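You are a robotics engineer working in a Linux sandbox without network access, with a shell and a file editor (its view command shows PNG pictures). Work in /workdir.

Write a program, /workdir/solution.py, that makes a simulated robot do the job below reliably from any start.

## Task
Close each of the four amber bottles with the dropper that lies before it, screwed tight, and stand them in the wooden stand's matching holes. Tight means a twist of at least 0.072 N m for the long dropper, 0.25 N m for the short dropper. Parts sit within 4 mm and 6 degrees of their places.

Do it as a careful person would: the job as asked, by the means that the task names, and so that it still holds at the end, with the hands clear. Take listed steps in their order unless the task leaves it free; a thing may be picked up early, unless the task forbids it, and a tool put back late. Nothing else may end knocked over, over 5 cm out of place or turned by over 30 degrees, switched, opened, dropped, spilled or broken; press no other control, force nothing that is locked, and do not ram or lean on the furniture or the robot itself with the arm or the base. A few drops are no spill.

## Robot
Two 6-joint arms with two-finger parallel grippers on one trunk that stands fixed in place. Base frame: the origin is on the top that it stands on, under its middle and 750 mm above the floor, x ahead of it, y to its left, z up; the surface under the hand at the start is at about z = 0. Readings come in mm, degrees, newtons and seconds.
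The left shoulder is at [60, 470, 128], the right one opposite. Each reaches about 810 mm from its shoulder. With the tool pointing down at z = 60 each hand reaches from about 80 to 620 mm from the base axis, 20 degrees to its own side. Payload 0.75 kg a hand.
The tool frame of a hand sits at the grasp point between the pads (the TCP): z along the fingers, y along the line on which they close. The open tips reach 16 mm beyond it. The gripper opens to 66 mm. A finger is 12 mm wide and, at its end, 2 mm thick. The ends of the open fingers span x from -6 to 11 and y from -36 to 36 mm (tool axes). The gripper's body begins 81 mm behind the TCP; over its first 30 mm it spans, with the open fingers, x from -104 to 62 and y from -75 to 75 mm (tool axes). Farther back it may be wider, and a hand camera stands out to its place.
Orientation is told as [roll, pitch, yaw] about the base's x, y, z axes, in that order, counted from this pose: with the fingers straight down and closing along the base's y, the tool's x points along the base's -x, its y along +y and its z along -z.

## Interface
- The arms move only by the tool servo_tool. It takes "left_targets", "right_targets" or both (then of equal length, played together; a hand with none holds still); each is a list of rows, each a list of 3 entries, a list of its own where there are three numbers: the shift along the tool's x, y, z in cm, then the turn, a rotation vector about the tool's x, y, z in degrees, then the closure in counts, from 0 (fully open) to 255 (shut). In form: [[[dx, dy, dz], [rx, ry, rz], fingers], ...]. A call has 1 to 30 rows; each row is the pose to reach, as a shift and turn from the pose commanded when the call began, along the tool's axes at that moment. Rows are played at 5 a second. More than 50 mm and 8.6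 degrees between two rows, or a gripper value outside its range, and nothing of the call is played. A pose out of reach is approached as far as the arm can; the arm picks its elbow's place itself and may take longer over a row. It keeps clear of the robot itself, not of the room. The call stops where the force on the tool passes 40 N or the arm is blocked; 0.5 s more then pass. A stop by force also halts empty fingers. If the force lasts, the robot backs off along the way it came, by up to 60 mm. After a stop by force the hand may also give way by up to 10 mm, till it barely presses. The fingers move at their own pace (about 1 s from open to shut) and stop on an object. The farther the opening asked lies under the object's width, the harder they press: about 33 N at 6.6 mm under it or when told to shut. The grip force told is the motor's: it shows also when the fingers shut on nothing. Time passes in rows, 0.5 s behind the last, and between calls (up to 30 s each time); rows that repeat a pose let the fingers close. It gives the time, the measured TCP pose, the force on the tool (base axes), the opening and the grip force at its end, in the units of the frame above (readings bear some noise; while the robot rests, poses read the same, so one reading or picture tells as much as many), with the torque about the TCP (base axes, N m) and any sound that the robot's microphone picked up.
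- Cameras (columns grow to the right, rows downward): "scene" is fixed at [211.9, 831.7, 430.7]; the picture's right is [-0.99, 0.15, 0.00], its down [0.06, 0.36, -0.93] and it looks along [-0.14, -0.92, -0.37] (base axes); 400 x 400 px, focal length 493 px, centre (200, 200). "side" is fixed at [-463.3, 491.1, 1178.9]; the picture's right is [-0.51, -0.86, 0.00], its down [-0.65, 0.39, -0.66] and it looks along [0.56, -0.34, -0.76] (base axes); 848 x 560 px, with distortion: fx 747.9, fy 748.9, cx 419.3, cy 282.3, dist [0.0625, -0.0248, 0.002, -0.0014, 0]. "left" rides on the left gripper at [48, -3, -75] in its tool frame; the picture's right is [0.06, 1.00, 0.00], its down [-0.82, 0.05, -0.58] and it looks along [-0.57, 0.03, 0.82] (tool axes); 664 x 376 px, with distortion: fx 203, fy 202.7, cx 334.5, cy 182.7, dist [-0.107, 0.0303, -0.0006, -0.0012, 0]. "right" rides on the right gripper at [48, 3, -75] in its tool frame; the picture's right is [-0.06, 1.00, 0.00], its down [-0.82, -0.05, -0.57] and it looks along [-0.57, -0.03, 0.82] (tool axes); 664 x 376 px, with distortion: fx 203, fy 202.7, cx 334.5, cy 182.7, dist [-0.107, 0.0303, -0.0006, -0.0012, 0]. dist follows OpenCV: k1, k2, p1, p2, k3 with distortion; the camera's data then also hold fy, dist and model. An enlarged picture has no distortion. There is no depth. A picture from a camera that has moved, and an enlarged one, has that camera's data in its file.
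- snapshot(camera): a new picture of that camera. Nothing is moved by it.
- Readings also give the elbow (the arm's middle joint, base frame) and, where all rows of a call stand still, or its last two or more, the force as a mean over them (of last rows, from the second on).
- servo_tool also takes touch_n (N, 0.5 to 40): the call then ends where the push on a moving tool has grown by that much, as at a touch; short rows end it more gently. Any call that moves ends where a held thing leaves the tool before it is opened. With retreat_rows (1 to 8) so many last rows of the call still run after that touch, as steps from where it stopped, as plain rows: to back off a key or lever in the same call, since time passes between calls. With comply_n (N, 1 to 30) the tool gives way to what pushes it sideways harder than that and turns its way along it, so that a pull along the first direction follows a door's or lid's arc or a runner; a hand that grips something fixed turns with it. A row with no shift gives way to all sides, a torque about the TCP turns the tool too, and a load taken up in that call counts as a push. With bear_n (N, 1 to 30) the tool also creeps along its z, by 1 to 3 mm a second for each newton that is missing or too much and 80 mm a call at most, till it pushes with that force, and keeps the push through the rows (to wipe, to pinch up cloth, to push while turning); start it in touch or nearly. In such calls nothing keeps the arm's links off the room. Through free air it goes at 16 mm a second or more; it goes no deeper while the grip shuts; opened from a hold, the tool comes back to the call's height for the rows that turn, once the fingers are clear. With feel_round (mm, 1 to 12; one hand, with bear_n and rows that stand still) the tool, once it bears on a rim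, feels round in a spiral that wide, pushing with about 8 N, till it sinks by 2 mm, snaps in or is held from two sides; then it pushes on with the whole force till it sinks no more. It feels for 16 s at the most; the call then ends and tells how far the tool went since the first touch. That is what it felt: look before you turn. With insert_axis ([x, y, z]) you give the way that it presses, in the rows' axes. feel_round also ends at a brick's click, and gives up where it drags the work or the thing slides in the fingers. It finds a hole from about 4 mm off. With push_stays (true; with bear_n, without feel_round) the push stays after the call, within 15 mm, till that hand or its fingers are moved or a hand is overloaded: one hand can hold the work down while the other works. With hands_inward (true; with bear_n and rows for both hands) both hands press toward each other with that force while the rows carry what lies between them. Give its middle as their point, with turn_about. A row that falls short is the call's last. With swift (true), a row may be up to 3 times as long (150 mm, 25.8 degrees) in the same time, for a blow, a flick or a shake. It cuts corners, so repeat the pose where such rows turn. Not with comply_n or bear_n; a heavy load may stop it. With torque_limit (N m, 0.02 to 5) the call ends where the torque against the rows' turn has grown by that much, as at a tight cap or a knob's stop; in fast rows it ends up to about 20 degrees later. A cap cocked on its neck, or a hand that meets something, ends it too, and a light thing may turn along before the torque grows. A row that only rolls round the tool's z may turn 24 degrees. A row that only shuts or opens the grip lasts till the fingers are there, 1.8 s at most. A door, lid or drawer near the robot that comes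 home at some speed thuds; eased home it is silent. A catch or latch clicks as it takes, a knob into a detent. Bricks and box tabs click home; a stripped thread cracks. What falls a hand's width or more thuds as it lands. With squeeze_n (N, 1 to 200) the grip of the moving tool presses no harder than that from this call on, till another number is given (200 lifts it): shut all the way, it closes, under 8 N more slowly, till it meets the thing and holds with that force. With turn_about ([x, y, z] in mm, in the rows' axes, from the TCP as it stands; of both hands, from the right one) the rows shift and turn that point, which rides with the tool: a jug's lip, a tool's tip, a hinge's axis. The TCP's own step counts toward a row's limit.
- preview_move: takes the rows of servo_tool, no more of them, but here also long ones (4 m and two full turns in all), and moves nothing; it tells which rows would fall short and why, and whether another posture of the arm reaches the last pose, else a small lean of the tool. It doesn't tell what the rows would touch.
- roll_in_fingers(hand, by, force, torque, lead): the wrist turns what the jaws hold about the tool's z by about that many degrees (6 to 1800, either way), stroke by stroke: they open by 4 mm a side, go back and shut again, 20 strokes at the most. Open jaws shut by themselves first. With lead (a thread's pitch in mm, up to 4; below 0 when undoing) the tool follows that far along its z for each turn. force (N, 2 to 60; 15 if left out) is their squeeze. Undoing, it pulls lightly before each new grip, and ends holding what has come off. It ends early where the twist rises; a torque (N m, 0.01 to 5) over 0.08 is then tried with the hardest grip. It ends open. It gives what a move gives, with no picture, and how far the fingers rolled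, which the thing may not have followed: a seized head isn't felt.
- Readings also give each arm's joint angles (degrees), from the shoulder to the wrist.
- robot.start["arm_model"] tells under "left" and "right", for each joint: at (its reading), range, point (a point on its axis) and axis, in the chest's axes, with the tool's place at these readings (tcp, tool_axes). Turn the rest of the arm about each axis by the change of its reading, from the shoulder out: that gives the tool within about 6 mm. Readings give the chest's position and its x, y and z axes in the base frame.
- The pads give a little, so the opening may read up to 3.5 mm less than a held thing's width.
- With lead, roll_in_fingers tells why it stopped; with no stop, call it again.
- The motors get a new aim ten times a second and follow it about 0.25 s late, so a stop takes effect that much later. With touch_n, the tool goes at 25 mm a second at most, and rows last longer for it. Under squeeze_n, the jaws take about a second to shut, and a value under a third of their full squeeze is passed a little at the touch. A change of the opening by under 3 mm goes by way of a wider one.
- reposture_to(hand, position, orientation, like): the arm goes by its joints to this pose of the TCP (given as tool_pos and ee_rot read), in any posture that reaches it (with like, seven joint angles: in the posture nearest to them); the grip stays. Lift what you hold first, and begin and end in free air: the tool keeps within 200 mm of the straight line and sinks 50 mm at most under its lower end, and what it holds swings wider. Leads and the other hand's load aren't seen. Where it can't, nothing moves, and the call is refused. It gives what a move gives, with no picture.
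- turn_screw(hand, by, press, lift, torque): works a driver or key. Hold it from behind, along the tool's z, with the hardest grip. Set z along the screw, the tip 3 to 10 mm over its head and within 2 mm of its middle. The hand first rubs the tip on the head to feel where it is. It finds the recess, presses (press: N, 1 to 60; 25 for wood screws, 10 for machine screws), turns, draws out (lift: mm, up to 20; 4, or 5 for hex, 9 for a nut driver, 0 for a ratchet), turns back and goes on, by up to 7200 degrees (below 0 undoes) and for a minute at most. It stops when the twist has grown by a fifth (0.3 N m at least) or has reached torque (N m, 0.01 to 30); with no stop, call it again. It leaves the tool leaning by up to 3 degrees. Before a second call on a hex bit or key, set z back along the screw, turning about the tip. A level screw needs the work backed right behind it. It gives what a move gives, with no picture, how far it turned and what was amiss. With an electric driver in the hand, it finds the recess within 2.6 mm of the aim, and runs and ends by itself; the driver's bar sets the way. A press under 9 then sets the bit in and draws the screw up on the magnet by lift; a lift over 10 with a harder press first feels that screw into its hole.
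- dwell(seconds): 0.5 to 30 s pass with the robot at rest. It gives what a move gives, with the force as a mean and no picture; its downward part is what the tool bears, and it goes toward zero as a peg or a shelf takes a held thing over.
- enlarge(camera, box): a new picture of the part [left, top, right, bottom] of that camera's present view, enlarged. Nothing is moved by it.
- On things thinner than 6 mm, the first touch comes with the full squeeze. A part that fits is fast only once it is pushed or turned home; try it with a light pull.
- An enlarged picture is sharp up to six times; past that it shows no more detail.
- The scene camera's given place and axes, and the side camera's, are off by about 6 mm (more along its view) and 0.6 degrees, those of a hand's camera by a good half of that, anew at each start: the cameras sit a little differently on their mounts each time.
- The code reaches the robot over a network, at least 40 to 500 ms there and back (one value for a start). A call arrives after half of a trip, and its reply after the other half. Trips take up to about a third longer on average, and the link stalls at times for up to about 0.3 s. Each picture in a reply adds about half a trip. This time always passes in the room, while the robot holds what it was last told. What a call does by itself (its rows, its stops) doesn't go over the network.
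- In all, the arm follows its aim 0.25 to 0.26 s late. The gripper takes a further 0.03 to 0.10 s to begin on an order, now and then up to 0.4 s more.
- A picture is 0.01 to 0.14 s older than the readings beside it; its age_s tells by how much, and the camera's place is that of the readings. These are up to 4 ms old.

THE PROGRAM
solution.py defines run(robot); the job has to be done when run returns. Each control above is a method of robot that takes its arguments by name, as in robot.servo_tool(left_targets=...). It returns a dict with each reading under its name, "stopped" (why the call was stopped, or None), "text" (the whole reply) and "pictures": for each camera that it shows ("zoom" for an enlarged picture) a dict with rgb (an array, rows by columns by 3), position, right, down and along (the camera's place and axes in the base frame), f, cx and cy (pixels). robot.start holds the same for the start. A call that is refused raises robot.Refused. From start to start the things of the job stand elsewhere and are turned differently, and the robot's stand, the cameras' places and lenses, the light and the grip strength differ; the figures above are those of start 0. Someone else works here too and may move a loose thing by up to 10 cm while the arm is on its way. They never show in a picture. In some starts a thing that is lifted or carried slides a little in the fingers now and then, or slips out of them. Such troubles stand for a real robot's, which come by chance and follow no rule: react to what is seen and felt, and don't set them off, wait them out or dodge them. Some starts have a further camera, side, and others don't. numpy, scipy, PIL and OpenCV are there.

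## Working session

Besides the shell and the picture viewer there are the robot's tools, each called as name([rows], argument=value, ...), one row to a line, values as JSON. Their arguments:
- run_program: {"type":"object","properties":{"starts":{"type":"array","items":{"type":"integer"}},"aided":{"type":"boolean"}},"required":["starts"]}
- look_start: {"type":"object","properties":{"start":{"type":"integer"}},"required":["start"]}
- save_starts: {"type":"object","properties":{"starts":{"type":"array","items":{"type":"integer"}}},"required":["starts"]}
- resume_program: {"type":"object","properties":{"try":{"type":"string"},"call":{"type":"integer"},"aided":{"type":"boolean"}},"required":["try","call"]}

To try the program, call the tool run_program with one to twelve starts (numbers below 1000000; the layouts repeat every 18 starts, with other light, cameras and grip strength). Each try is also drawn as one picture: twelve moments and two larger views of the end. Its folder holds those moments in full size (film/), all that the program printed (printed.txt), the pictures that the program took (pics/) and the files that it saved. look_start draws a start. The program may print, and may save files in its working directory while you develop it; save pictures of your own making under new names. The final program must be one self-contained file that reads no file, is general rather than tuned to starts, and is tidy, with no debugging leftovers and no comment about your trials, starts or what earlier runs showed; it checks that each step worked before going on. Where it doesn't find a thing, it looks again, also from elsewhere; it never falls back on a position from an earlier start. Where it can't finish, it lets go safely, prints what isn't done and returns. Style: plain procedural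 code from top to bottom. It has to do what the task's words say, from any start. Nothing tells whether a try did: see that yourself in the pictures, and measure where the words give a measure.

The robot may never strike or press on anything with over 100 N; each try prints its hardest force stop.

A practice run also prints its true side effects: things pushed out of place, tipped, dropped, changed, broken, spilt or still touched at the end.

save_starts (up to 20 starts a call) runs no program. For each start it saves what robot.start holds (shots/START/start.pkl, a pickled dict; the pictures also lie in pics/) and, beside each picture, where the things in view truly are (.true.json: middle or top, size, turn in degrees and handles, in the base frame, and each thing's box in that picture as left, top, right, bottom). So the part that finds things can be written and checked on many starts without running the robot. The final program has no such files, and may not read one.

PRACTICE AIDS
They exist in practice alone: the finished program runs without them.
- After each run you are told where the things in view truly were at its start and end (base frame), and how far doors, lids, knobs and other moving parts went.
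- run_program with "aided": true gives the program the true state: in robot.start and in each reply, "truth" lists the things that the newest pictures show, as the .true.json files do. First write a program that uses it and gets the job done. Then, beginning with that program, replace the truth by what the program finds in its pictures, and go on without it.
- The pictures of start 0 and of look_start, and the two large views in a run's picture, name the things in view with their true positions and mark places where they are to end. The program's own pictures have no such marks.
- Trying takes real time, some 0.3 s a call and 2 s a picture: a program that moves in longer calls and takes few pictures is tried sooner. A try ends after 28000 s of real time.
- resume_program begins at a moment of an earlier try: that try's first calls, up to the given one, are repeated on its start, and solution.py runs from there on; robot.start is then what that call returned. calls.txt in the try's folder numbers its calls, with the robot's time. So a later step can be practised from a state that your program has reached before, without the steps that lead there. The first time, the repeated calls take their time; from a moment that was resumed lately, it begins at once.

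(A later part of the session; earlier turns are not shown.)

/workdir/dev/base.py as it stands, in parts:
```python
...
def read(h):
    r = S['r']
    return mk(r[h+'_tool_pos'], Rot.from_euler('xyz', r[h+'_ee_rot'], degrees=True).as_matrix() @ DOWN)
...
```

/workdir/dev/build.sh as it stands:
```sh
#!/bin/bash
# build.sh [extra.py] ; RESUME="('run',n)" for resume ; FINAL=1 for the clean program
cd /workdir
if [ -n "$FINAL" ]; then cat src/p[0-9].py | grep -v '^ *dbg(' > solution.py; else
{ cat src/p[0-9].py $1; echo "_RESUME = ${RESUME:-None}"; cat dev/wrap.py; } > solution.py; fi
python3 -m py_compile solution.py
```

```bash
cd /workdir; FINAL=1 dev/build.sh; cp solution.py dev/sol_026.py; grep -n "dbg\|true_\|check(\|open(" solution.py; awk 'length>120{print FILENAME": "FNR}' solution.py; wc -l solution.py; python3 -m pyflakes solution.py 2>&1 | head; cat src/p2.py
```

```text
1649 solution.py
python3.13: No module named pyflakes


# ---------------------------------------------------------------- shapes

def bottle_outline(radius, height, heel, shoulder_height, shoulder_width):
    """Radius over height of a dropper bottle, from its foot to its lip."""
    arc = np.radians(np.linspace(0, 90, 5))
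    foot = np.c_[radius - heel + heel * np.sin(arc), heel - heel * np.cos(arc)]
    shoulder = np.c_[radius - shoulder_width + shoulder_width * np.cos(arc),
                     height - 18.3 - shoulder_height + shoulder_height * np.sin(arc)]
    neck = np.array([[9.7, -16.3], [9.7, -14.3], [8.7, -13.3], [8.7, -2.5], [7.9, 0], [0, 0]])
    return np.vstack([[0, 0], foot, shoulder, neck + [0, height]])


# A shape's z is its axis. A bottle starts at its foot, a dropper's cap at the collar's open end.
SHAPES = {
    'large': bottle_outline(21, 111, 4.5, 11, 11),
    'slim': bottle_outline(12.4, 58, 2.5, 4.5, 4),
    'squat': bottle_outline(14, 56.5, 2.5, 6, 5.5),
    'cap': np.array([[0, 0], [9.7, 0], [10.3, 0.7], [10.3, 15.7], [9.7, 16.7], [7.7, 16.9], [7.5, 18.5],
                     [5.05, 19.3], [5.05, 25.5], [5.9, 32], [5.9, 35.5], [5.2, 38], [3, 39.3], [0, 39.6]]),
}
COLLAR = 16.6
RESTING, SCREWED = 9.5, 13  # how far the collar reaches down over the lip
STEM_RADIUS, SHORT_STEM, LONG_STEM = 3.1, 36, 89.5
# The stand, from the middle of its underside: its half sizes and height, and its holes along x.
STAND = np.array([107, 32, 24])
HOLES = [('large', 75.5, 22.05), ('slim', 23.2, 13.3), ('squat', -27, 15.15), ('squat', -77, 15.15)]
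HOLE_FLOOR = 6


def height_of(kind):
    return SHAPES[kind][-1, 1]


def radius_of(kind):
    return SHAPES[kind][:, 0].max()


def contour(kind, eye):
    """Points and normals of a shape's outer contour as seen from `eye`, all in the shape's frame."""
    r, z = SHAPES[kind].T
    length = np.hypot(np.diff(r), np.diff(z))
    out, up = np.diff(z) / length, -np.diff(r) / length
    away, rows = norm(eye[:2]) + 1e-6, []
    for i in range(len(length)):
        cosine = (out[i] * r[i] - up[i] * (eye[2] - z[i])) / (out[i] * away + 1e-9)
        if abs(cosine) < 1:
            count = int(length[i]) + 1
            for part in (np.arange(count) + 0.5) / count:
                rows += [[r[i] + part * (r[i + 1] - r[i]), z[i] + part * (z[i + 1] - z[i]),
                          sign * np.arccos(cosine), out[i], up[i]] for sign in (-1, 1)]
        if i and out[i - 1] * up[i] > up[i - 1] * out[i]:
            for angle in np.linspace(-np.pi, np.pi, int(6.3 * r[i]) + 4, endpoint=False):
                a, b = (out[k] * (away * np.cos(angle) - r[i]) + up[k] * (eye[2] - z[i]) for k in (i - 1, i))
                if a * b < 0:
                    part = a / (a - b)
                    rows.append([r[i], z[i], angle, out[i - 1] + part * (out[i] - out[i - 1]),
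                                 up[i - 1] + part * (up[i] - up[i - 1])])
    radius, height, angle, outward, upward = np.array(rows).T
    angle = angle + np.arctan2(eye[1], eye[0])
    points = np.c_[radius * np.cos(angle), radius * np.sin(angle), height]
    normals = unit(np.c_[outward * np.cos(angle), outward * np.sin(angle), upward])
    rays = ((points + 0.3 * normals)[:, None]
            + unit(points - eye)[:, None] * np.linspace(-z[-1], z[-1], 161)[:, None])
    free = np.all(norm(rays[..., :2], axis=2) >= np.interp(rays[..., 2], z, r, 0, 0), axis=1)
    return points[free], normals[free]


# ---------------------------------------------------------------- pictures

WIDE = [70, 0, 594, 296]
FINGERTIPS = [215, 85, 455, 220]
# How a thing shows from afar: the height of its patch's middle, and the patch's least and greatest area.
PATCHES = {'cap': (8, 300, 1050), 'small': (25, 420, 1750), 'large': (55, 1750, 6500)}


def camera_frame(picture):
    axes = np.array([picture['right'], picture['down'], picture['along']]).T
    return frame(picture['position'], Rotation.from_matrix(axes).as_matrix())


def look(arm, box):
    """An enlarged picture from a hand's camera, with its brightness and its amber tint."""
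    picture = world.robot.enlarge(camera=arm.name, box=[float(edge) for edge in box])['pictures']['zoom']
    arm.read = joints_for(arm, camera_frame(picture) @ inv(arm.told_mount))
    rgb = cv2.GaussianBlur(picture['rgb'].astype(np.float32), (0, 0), 0.7)
    total = rgb.sum(axis=2) + 30
    return SimpleNamespace(arm=arm, read=arm.read, pose=tool(arm) @ arm.mount, f=picture['f'],
                           centre=np.array([picture['cx'], picture['cy']]) - 0.5, bright=rgb.mean(axis=2),
                           amber=(rgb[..., 0] - rgb[..., 2]) / total, red=(rgb[..., 0] - rgb[..., 1]) / total,
                           ignored=np.zeros_like(total))


def look_at(arm, points, margin):
    """A picture enlarged so that it just holds the points and `margin` mm round them."""
    local = carry(inv(tool(arm) @ arm.mount), points)
    local = np.vstack([local + margin * way for way in (X, -X, Y, -Y)])
    local[:, 2] = np.maximum(local[:, 2], 0.4 * norm(local[:, :2], axis=1))
    spots = cv2.projectPoints(local, np.zeros(3), np.zeros(3), arm.lens, arm.distortion)[0][:, 0]
    half = np.maximum(np.ptp(spots, axis=0) / 2, 32)
    middle = np.clip((spots.min(axis=0) + spots.max(axis=0)) / 2, 0, arm.size)
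    return look(arm, np.r_[np.maximum(middle - half, 0), np.minimum(middle + half, arm.size)])


def pixels(view, points):
    local = carry(inv(view.pose), points)
    return local[..., :2] / np.maximum(local[..., 2:], 1) * view.f + view.centre


def on_level(view, spot, height):
    """The point at a given height that a pixel shows."""
    ray = view.pose[:3, :3] @ np.r_[(spot - view.centre) / view.f, 1]
    return view.pose[:3, 3] + ray * (height - view.pose[2, 3]) / min(ray[2], -1e-6)


def sample(image, spots):
    return map_coordinates(image, [spots[..., 1], spots[..., 0]], order=1, mode='nearest')


def in_picture(view, spots, border=3):
    return np.all((spots > border) & (spots < np.array(view.bright.shape[::-1]) - 1 - border), axis=-1)


def cover(view, kind):
    """How much each pixel looks like a cap or like a bottle: about 1 on it and 0 beside it."""
    tint = view.amber - view.arm.table_amber
    if kind == 'cap':
        return np.clip(1.25 - view.bright / (0.6 * view.arm.table_bright), 0, 1) * np.clip(2.5 - tint / 0.06, 0, 1)
    return np.clip(tint / 0.13, 0, 1) * np.clip(view.bright / (0.15 * view.arm.table_bright) - 1, 0, 1)


def wooden(view):
    """Which pixels are redder than amber glass."""
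    tint = view.amber - view.arm.table_amber
    return (tint > 0.08) & (view.red - view.arm.table_red > 0.44 * tint)


def find_edges(image, spots, normals, reach):
    """How far along each normal the image falls most clearly, and by how much."""
    steps = np.arange(-reach - 4, reach + 4.1, 0.5)
    values = sample(image, spots[:, None] + normals[:, None] * steps[:, None])
    fall, steps = values[:, :-14] - values[:, 14:], steps[7:-7]
    slope = np.maximum(-np.gradient(values, axis=1)[:, 7:-7], 0)
    merit = fall * np.sqrt(gaussian_filter1d(slope, 1.5, axis=1)) * np.exp(-0.2 * (steps / reach) ** 2)
    best = merit.argmax(axis=1)
    weights = slope ** 2 * (np.abs(steps - steps[best][:, None]) <= 2) + 1e-12
    return (weights * steps).sum(axis=1) / weights.sum(axis=1), fall[np.arange(len(best)), best]


def robust_fit(misses, spread, start, scale):
    """The parameters that make `misses` small, ignoring outliers; `spread` is their prior about 0."""
    x = np.array(start, float)
    for width in (4, 4, 2, 2, 2):
        miss = misses(x) / scale
        slopes = np.array([misses(x + step) / scale - miss for step in 0.01 * np.eye(len(x))]).T / 0.01
        weighted = slopes.T / (1 + (miss / width) ** 2) / 9
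        x -= np.linalg.solve(weighted @ slopes + np.diag(spread ** -2.0), weighted @ miss + x / spread ** 2)
    return x


def silhouette(view, kind, pose, scale):
    angles = np.linspace(0, 2 * np.pi, 24, endpoint=False)
    rings = [pixels(view, carry(pose, np.c_[r * np.cos(angles), r * np.sin(angles), np.full(24, z)]))
             for r, z in SHAPES[kind]]
    mask = np.zeros(np.round(np.array(view.bright.shape) * scale).astype(int), np.float32)
    for a, b in zip(rings, rings[1:]):
        corners = np.clip(np.vstack([a, b]) * scale * 8, -1e5, 1e5).astype(np.int32)
        cv2.fillConvexPoly(mask, cv2.convexHull(corners), 1.0, shift=3)
    return mask


def ignore_table_bottles(view):
    """Keeps the bottles on the table from being taken for a part of something else in the picture."""
    for thing in world.things:
        if thing.on_table and thing.kind != 'cap':
            margin = 2 * int(9 * view.f / norm(thing.pose[:3, 3] - view.pose[:3, 3])) + 1
            mask = cv2.dilate(silhouette(view, thing.kind, thing.pose, 1), np.ones((margin, margin)))
            view.ignored = np.maximum(view.ignored, mask)


def slide_onto(view, kind, pose, span):
    """The shift, up to `span` mm, that lays a shape best over its likeness in the picture; its score."""
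    depth = carry(inv(view.pose) @ pose, height_of(kind) / 2 * Z)[2]
    pad = int(span * view.f / max(depth, 30) / 4) + 1
    image = (cover(view, kind) - 0.5) * (1 - view.ignored)
    image = cv2.resize(image, None, fx=0.25, fy=0.25, interpolation=cv2.INTER_AREA)
    mask = silhouette(view, kind, pose, 0.25)
    scores = cv2.matchTemplate(np.pad(image.astype(np.float32), pad),
                               2 * mask - cv2.dilate(mask, np.ones((7, 7))), cv2.TM_CCORR)
    _, score, _, spot = cv2.minMaxLoc(scores)
    return view.pose[:3, :2] @ (np.array(spot) - pad) * 4 * depth / view.f, score


def fit_shape(view, kind, guess, spread, pivot=None, span=0, foot=False, swell=0.4):
    """Lays a shape's contour on the picture. Gives its pose and the share of the contour that fits.

    `spread` tells how far the guess may be off: along the shape's x, y and z at the height
    `pivot` on its axis, and in its tilt about x and y; `swell` tells that of the shape's girth.
    With `foot` only a bottle's foot is fitted, seen from above against wood: there the glass
    mirrors the light.
    """
    pivot = (height_of(kind) / 2 if pivot is None else pivot) * Z
    spread, image = np.r_[spread, swell], np.log(view.bright + 8) - 3 * view.red if foot else cover(view, kind)
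    if kind == 'cap':
        gloss = 2 * int(2 * view.f / norm(guess[:3, 3] - view.pose[:3, 3])) + 1
        image = cv2.morphologyEx(-np.log(view.bright + 0.1 * view.arm.table_bright), cv2.MORPH_CLOSE,
                                 cv2.getStructuringElement(cv2.MORPH_ELLIPSE, (gloss, gloss)))

    def placed(x):
        return guess @ frame(pivot + x[:3], turn([x[3], x[4], 0])) @ frame(-pivot)

    x = np.zeros(6)
    if span:
        x[:3] = guess[:3, :3].T @ slide_onto(view, kind, guess, span)[0]
    for reach in (24, 16, 10, 6, 4, 3):
        pose = placed(x)
        points, normals = contour(kind, (inv(pose) @ view.pose)[:3, 3])
        if foot:
            points, normals = points[points[:, 2] < 20], normals[points[:, 2] < 20]
        spots = pixels(view, carry(pose, points - x[5] * normals))
        ways = unit((normals @ pose[:3, :3].T @ view.pose[:3, :3])[:, :2])
        offsets, falls = find_edges(image, spots, ways, reach)
        edges = spots + ways * offsets[:, None]
        seen = (falls > 0.3) & in_picture(view, edges) & (sample(view.ignored, edges) < 0.5)

        def misses(x):
            return ((pixels(view, carry(placed(x), points - x[5] * normals)) - edges) * ways).sum(axis=1)[seen]

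        x = robust_fit(misses, spread, x, max(0.7, reach / 6))
    distance = norm(placed(x)[:3, 3] - view.pose[:3, 3])
    return placed(x), np.sum(np.abs(misses(x)) < max(1.5, 0.45 * view.f / distance)) / max(len(points), 50)


def slide_of(view, kind, pose):
    """How far a shape between the fingers has slid down its axis, by the rows of the picture that it fills."""
    slides, rows = np.arange(-4, 34, 0.5), np.arange(len(view.bright))
    section = np.vstack([SHAPES[kind] @ [side * X, Z] for side in (-1, 1)])
    across, down = pixels(view, carry(pose, section - slides[:, None, None] * Z)).T
    middle = np.c_[np.polyval(np.polyfit(down.ravel(), across.ravel(), 1), rows), rows]
    filled = np.cumsum(sample(cv2.blur(cover(view, kind), (25, 1)), middle) - 0.4)
    scores = np.interp(down.max(axis=0), rows, filled) - np.interp(down.min(axis=0), rows, filled)
    return slides[np.argmax(scores - np.abs(slides) * view.f / 3000)]


def stem_contrast(view, cap):
    """How clearly a glass stem shows along a lying cap's axis, beyond where a short stem ends."""
    along, across = np.mgrid[SHORT_STEM + 8:LONG_STEM - 10:0.5, -12:12:0.2]
    best = 0
    ignore_table_bottles(view)
    for swerve in np.radians(np.arange(-3, 3.1, 0.5)):
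        spots = pixels(view, carry(cap, np.stack([0 * along, across + swerve * along, -along], axis=-1)))
        strip = np.log(sample(view.bright, spots) + 5)
        detail = (gaussian_filter1d(strip, 1) - gaussian_filter1d(strip, 8)) * (1 - sample(view.ignored, spots))
        best = max(best, np.std(np.median(detail, axis=0)[np.abs(across[0]) < STEM_RADIUS + 1.5]))
    return best


def fit_stem(view, ends, swerve, reach):
    """Shifts two points on a held stem sideways onto the light bar that it makes in the picture.

    The first may move by `reach` mm, the second by `swerve` more. Gives them and the bar's clearness.
    """
    across = unit(np.cross(ends[1] - ends[0], ends[0] - view.pose[:3, 3]))
    parts, offsets = np.linspace(0, 1, 50), np.arange(-30, 30.1, 0.1)
    line = np.linspace(*ends, 50)[:, None] + offsets[:, None] * across

    def shade(aside):
        return np.log(sample(view.bright, pixels(view, line + aside * across)) + 0.05 * view.arm.table_bright)

    steps = [np.tanh(3 * (shade(side * (STEM_RADIUS - 0.4)) - shade(side * (STEM_RADIUS + 0.4)))) for side in (-1, 1)]
    left, right = (np.maximum(step, -0.7 * step) for step in steps)
    bar = (left + right - 0.5 * np.abs(left - right)) / 2
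    shifts = np.array([[first, first + more] for first in np.arange(-reach, reach + 0.1, 0.2)
                       for more in np.arange(-swerve, swerve + 0.1, 0.2)])
    columns = np.round((shifts @ [1 - parts, parts] + 30) / 0.1).astype(int)
    scores = bar[np.arange(50), columns].mean(axis=1)
    weights = np.maximum(scores - 0.9 * scores.max(), 0) + 1e-12
    return ends + (weights @ shifts / weights.sum())[:, None] * across, scores.max()


def place_stand(view, around):
    """The stand's rough pose in a picture, by its lit top with the dark holes in it."""
    grid = np.mgrid[-260:260:2, -260:260:2].transpose(2, 1, 0) + around[:2]
    spots = pixels(view, np.dstack([grid, np.full(grid.shape[:2], STAND[2])]))
    wood, bright = (sample(wooden(view) * 1.0, spots) > 0.5) & in_picture(view, spots), sample(view.bright, spots)
    if wood.sum() < 700:
        return None
    top = (wood & (bright > 0.65 * np.percentile(bright[wood], 75))).astype(np.float32)
    best = (0, None)
    for azimuth in range(0, 360, 4):
        x, y = (np.mgrid[-124:125:2, -124:125:2].transpose(2, 1, 0) @ turn(azimuth * Z)[:2, :2]).transpose(2, 0, 1)
        beyond = np.maximum(np.abs(x) - STAND[0], np.abs(y) - STAND[1])
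        template = np.where(beyond < 0, 1, np.where(beyond < 12, -0.5, 0))
        for _, place, radius in HOLES:
            template[np.hypot(x - place, y) < radius] = -1
        _, score, _, (i, k) = cv2.minMaxLoc(cv2.matchTemplate(top, template.astype(np.float32), cv2.TM_CCORR))
        if score > best[0]:
            best = score, frame(np.r_[grid[k + 62, i + 62], 0], turn(azimuth * Z))
    return best[1]


def fit_stand(view, guess):
    """Lays the stand's contour and hole rims on the picture. Gives its pose and the length that fits."""
    corners = np.array([[x, y, z] for x in (-1, 1) for y in (-1, 1) for z in (0, 1)]) * STAND
    hull = corners[cv2.convexHull(pixels(view, carry(guess, corners)).astype(np.float32), returnPoints=False)[:, 0]]
    sides = [np.linspace(a, b, int(norm(b - a) / 2))[1:-1] for a, b in zip(hull, np.roll(hull, -1, axis=0))]
    rims = [np.c_[place + radius * np.cos(angles), radius * np.sin(angles), np.full(len(angles), STAND[2] - 1.5)]
            for _, place, radius in HOLES for angles in [np.arange(0, 2 * np.pi, 1 / radius)]]
    points = np.vstack(sides + rims)
    ahead = points + 0.01 * np.vstack([np.gradient(line, axis=0) for line in sides + rims])
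    inside = np.vstack([np.tile(STAND[2] / 2 * Z, (len(line), 1)) for line in sides]
                       + [np.tile(line.mean(axis=0), (len(line), 1)) for line in rims])
    is_rim = np.arange(len(points)) >= sum(len(line) for line in sides)
    tint = np.clip((view.red - view.arm.table_red) / 0.14, 0, 1)

    def placed(x):
        return frame(x[:3]) @ guess @ frame(np.zeros(3), turn(x[3] * Z))

    x = np.zeros(4)
    for reach in (24, 16, 10, 6, 4, 3):
        spots = pixels(view, carry(placed(x), points))
        ways = unit(pixels(view, carry(placed(x), ahead)) - spots) @ [[0, 1], [-1, 0]]
        ways *= np.sign((ways * (spots - pixels(view, carry(placed(x), inside)))).sum(axis=1))[:, None]
        offsets, falls = np.where(is_rim, find_edges(-np.log(view.bright + 8), spots, ways, reach),
                                  find_edges(tint, spots, ways, reach))
        edges = spots + ways * offsets[:, None]
        seen = (falls > 0.3) & in_picture(view, edges)

        def misses(x):
            return ((pixels(view, carry(placed(x), points)) - edges) * ways).sum(axis=1)[seen]

        x = robust_fit(misses, np.array([8, 8, 2.5, 4]), x, max(0.7, reach / 6))
    return placed(x), np.sum(np.abs(misses(x)) < 2)


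def blobs(view):
    """Amber and black patches on the table that could be bottles or caps."""
    found = []
    for kind in ('squat', 'cap'):
        count, labels = cv2.connectedComponents((cover(view, kind) > 0.5).astype(np.uint8))
        for label in range(1, count):
            rows, columns = np.nonzero(labels == label)
            spots = np.c_[columns, rows]
            local = carry(inv(view.pose), on_level(view, spots.mean(axis=0), 20))
            area = len(rows) * local[2] ** 3 / norm(local) / view.f ** 2
            family = 'cap' if kind == 'cap' else 'large' if area > 1750 else 'small'
            level, least, most = PATCHES[family]
            place = on_level(view, spots.mean(axis=0), level)
            if (len(rows) > 20 and least < area < most and norm(local) < 700 and in_picture(view, spots, 0).all()
                    and -30 < place[0] < 540 and -280 < place[1] < 640
                    and (kind == 'cap' or np.mean(wooden(view)[rows, columns]) < 0.5)):
                found.append(SimpleNamespace(family=family, view=view, spot=spots.mean(axis=0), place=place))
    return found


# ---------------------------------------------------------------- calibration

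def finger_edges(width):
    """Points on the fingertips' contour in the tool frame, and the contour's direction at each."""
    points, ways = [], []
    for side in (-1, 1):
        y = side * width / 2
        for a, b in (([4.65, y, TIPS], [-4.65, y, TIPS]), ([-4.65, y, TIPS], [-8.1, y, TIPS - 20]),
                     ([7.1, y + side * 11.3, TIPS - 14], [4.65, y + side * 3.8, TIPS])):
            points += list(np.linspace(a, b, 14)[1:-1])
            ways += [side * np.subtract(b, a)] * 12
    return np.array(points), np.array(ways)


def locate_camera(arm, views):
    """Finds where the camera sits on the hand from pictures of the open fingertips."""
    points, ways = finger_edges(arm.width)

    def mount(x):
        return frame(x[:3] + TIPS * Z, turn(x[3:])) @ frame(-TIPS * Z)

    x = np.zeros(6)
    for view in views:
        view.pose = arm.told_mount
    for reach in (30, 20, 12, 8, 5, 3):
        found = []
        for view in views:
            spots = pixels(view, carry(inv(mount(x)), points))
            normals = unit(pixels(view, carry(inv(mount(x)), points + 0.01 * ways)) - spots) @ [[0, 1], [-1, 0]]
            offsets, falls = find_edges(-np.log(view.bright + 8), spots, normals, reach)
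            seen = (falls > 0.15) & in_picture(view, spots)
            found.append((view, spots + normals * offsets[:, None], normals, seen))

        def misses(x):
            return np.concatenate([((pixels(view, carry(inv(mount(x)), points)) - edges) * normals).sum(axis=1)[seen]
                                   for view, edges, normals, seen in found])

        x = robust_fit(misses, np.array([6, 6, 6, 0.4, 0.4, 0.4]), x, max(0.5, reach / 8))
    dbg('fingers', x, np.sum(np.abs(misses(x)) < 1.5) / len(points) / len(views))
    if np.sum(np.abs(misses(x)) < 1.5) < 0.4 * len(points) * len(views):
        raise Trouble(f'the {arm.name} camera does not show its fingertips clearly')
    arm.mount = arm.rough_mount = mount(x) @ arm.told_mount


def match(found, marks):
    """Adds each patch to the mark that it shows, allowing for a common shift, or makes it a new mark."""
    def pairs(shift):
        near = sorted((norm((blob.place + shift - mark.place)[:2]), i, k) for i, blob in enumerate(found)
                      for k, mark in enumerate(marks) if blob.family == mark.family)
        chosen = {}
        for gap, i, k in near:
            if gap < 32 and i not in chosen and all(k != other for other, _ in chosen.values()):
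                chosen[i] = k, gap
        return chosen

    shifts = [np.zeros(3)] + [mark.place - blob.place for blob in found for mark in marks
                              if blob.family == mark.family and norm((mark.place - blob.place)[:2]) < 90]
    best = pairs(max(shifts, key=lambda shift: sum(1 - gap / 50 for _, gap in pairs(shift).values())
                     - norm(shift[:2]) / 100))
    for i, blob in enumerate(found):
        if i in best:
            marks[best[i][0]].blobs.append(blob)
        else:
            marks.append(SimpleNamespace(family=blob.family, place=blob.place, blobs=[blob]))


def adjust(marks):
    """Fits the joints' offsets, the cameras' mounts and the marks' places to all sightings."""
    spread = np.tile([1.5, 1.2, 1.2, 3, 2, 4, 0.6, 0.6, 0.6, 0.4, 0.4, 0.4], 2)
    views = list({id(blob.view): blob.view for mark in marks for blob in mark.blobs}.values())
    levels = np.array([PATCHES[mark.family][0] for mark in marks])

    def errors(x):
        for arm, part in zip(world.arms, x[:24].reshape(2, 12)):
            arm.fitted, arm.offset = part, part[:6]
            arm.mount = frame(part[6:9] + TIPS * Z, turn(part[9:])) @ frame(-TIPS * Z) @ arm.rough_mount
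        for view in views:
            view.pose = forward(view.arm, view.read + view.arm.offset) @ view.arm.mount
        misses = []
        for mark, place in zip(marks, x[24:].reshape(-1, 3)):
            mark.place = place
            for blob in mark.blobs:
                distance = norm(place - blob.view.pose[:3, 3])
                miss = (pixels(blob.view, place) - blob.spot) * distance / blob.view.f
                miss /= (1 + distance / 400) * (4 if mark.family == 'large' else 1)
                misses.append(miss / (1 + miss @ miss / 6) ** 0.35)
        return np.r_[np.ravel(misses), x[:24] / spread, (x[26::3] - levels) / 1.5]

    start = np.r_[world.arms[0].fitted, world.arms[1].fitted, np.ravel([mark.place for mark in marks])]
    errors(least_squares(errors, start, max_nfev=8).x)
```

```bash
cd /workdir; python3 - <<'EOF'
import ast,re,builtins
s=open('solution.py').read(); t=ast.parse(s)
defs=[n.name for n in t.body if isinstance(n,(ast.FunctionDef,ast.ClassDef))]
for n in t.body:
    if isinstance(n,ast.Assign):
        for tg in n.targets:
            defs+= [x.id for x in ast.walk(tg) if isinstance(x,ast.Name)]
    if isinstance(n,(ast.Import,ast.ImportFrom)):
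        defs+=[a.asname or a.name for a in n.names]
loads=[x.id for x in ast.walk(t) if isinstance(x,ast.Name) and isinstance(x.ctx,ast.Load)]
print('unused top-level',[d for d in defs if d not in loads])
for f in ast.walk(t):
    if isinstance(f,ast.FunctionDef):
        st={x.id for x in ast.walk(f) if isinstance(x,ast.Name) and isinstance(x.ctx,ast.Store)}|{a.arg for a in f.args.args}
        ld={x.id for x in ast.walk(f) if isinstance(x,ast.Name) and isinstance(x.ctx,ast.Load)}
        u=st-ld-{'_'}
        if u: print(f.name,u)
stores={x.id for x in ast.walk(t) if isinstance(x,ast.Name) and isinstance(x.ctx,ast.Store)}|{a.arg for f in ast.walk(t) if isinstance(f,(ast.FunctionDef,ast.Lambda)) for a in f.args.args+([f.args.vararg] if f.args.vararg else [])+([f.args.kwarg] if f.args.kwarg else [])}|{f.name for f in ast.walk(t) if isinstance(f,ast.FunctionDef)}
print('undefined',set(loads)-stores-set(defs)-set(dir(builtins)))
EOF
```

```text
unused top-level ['run']
undefined {'trouble'}
```

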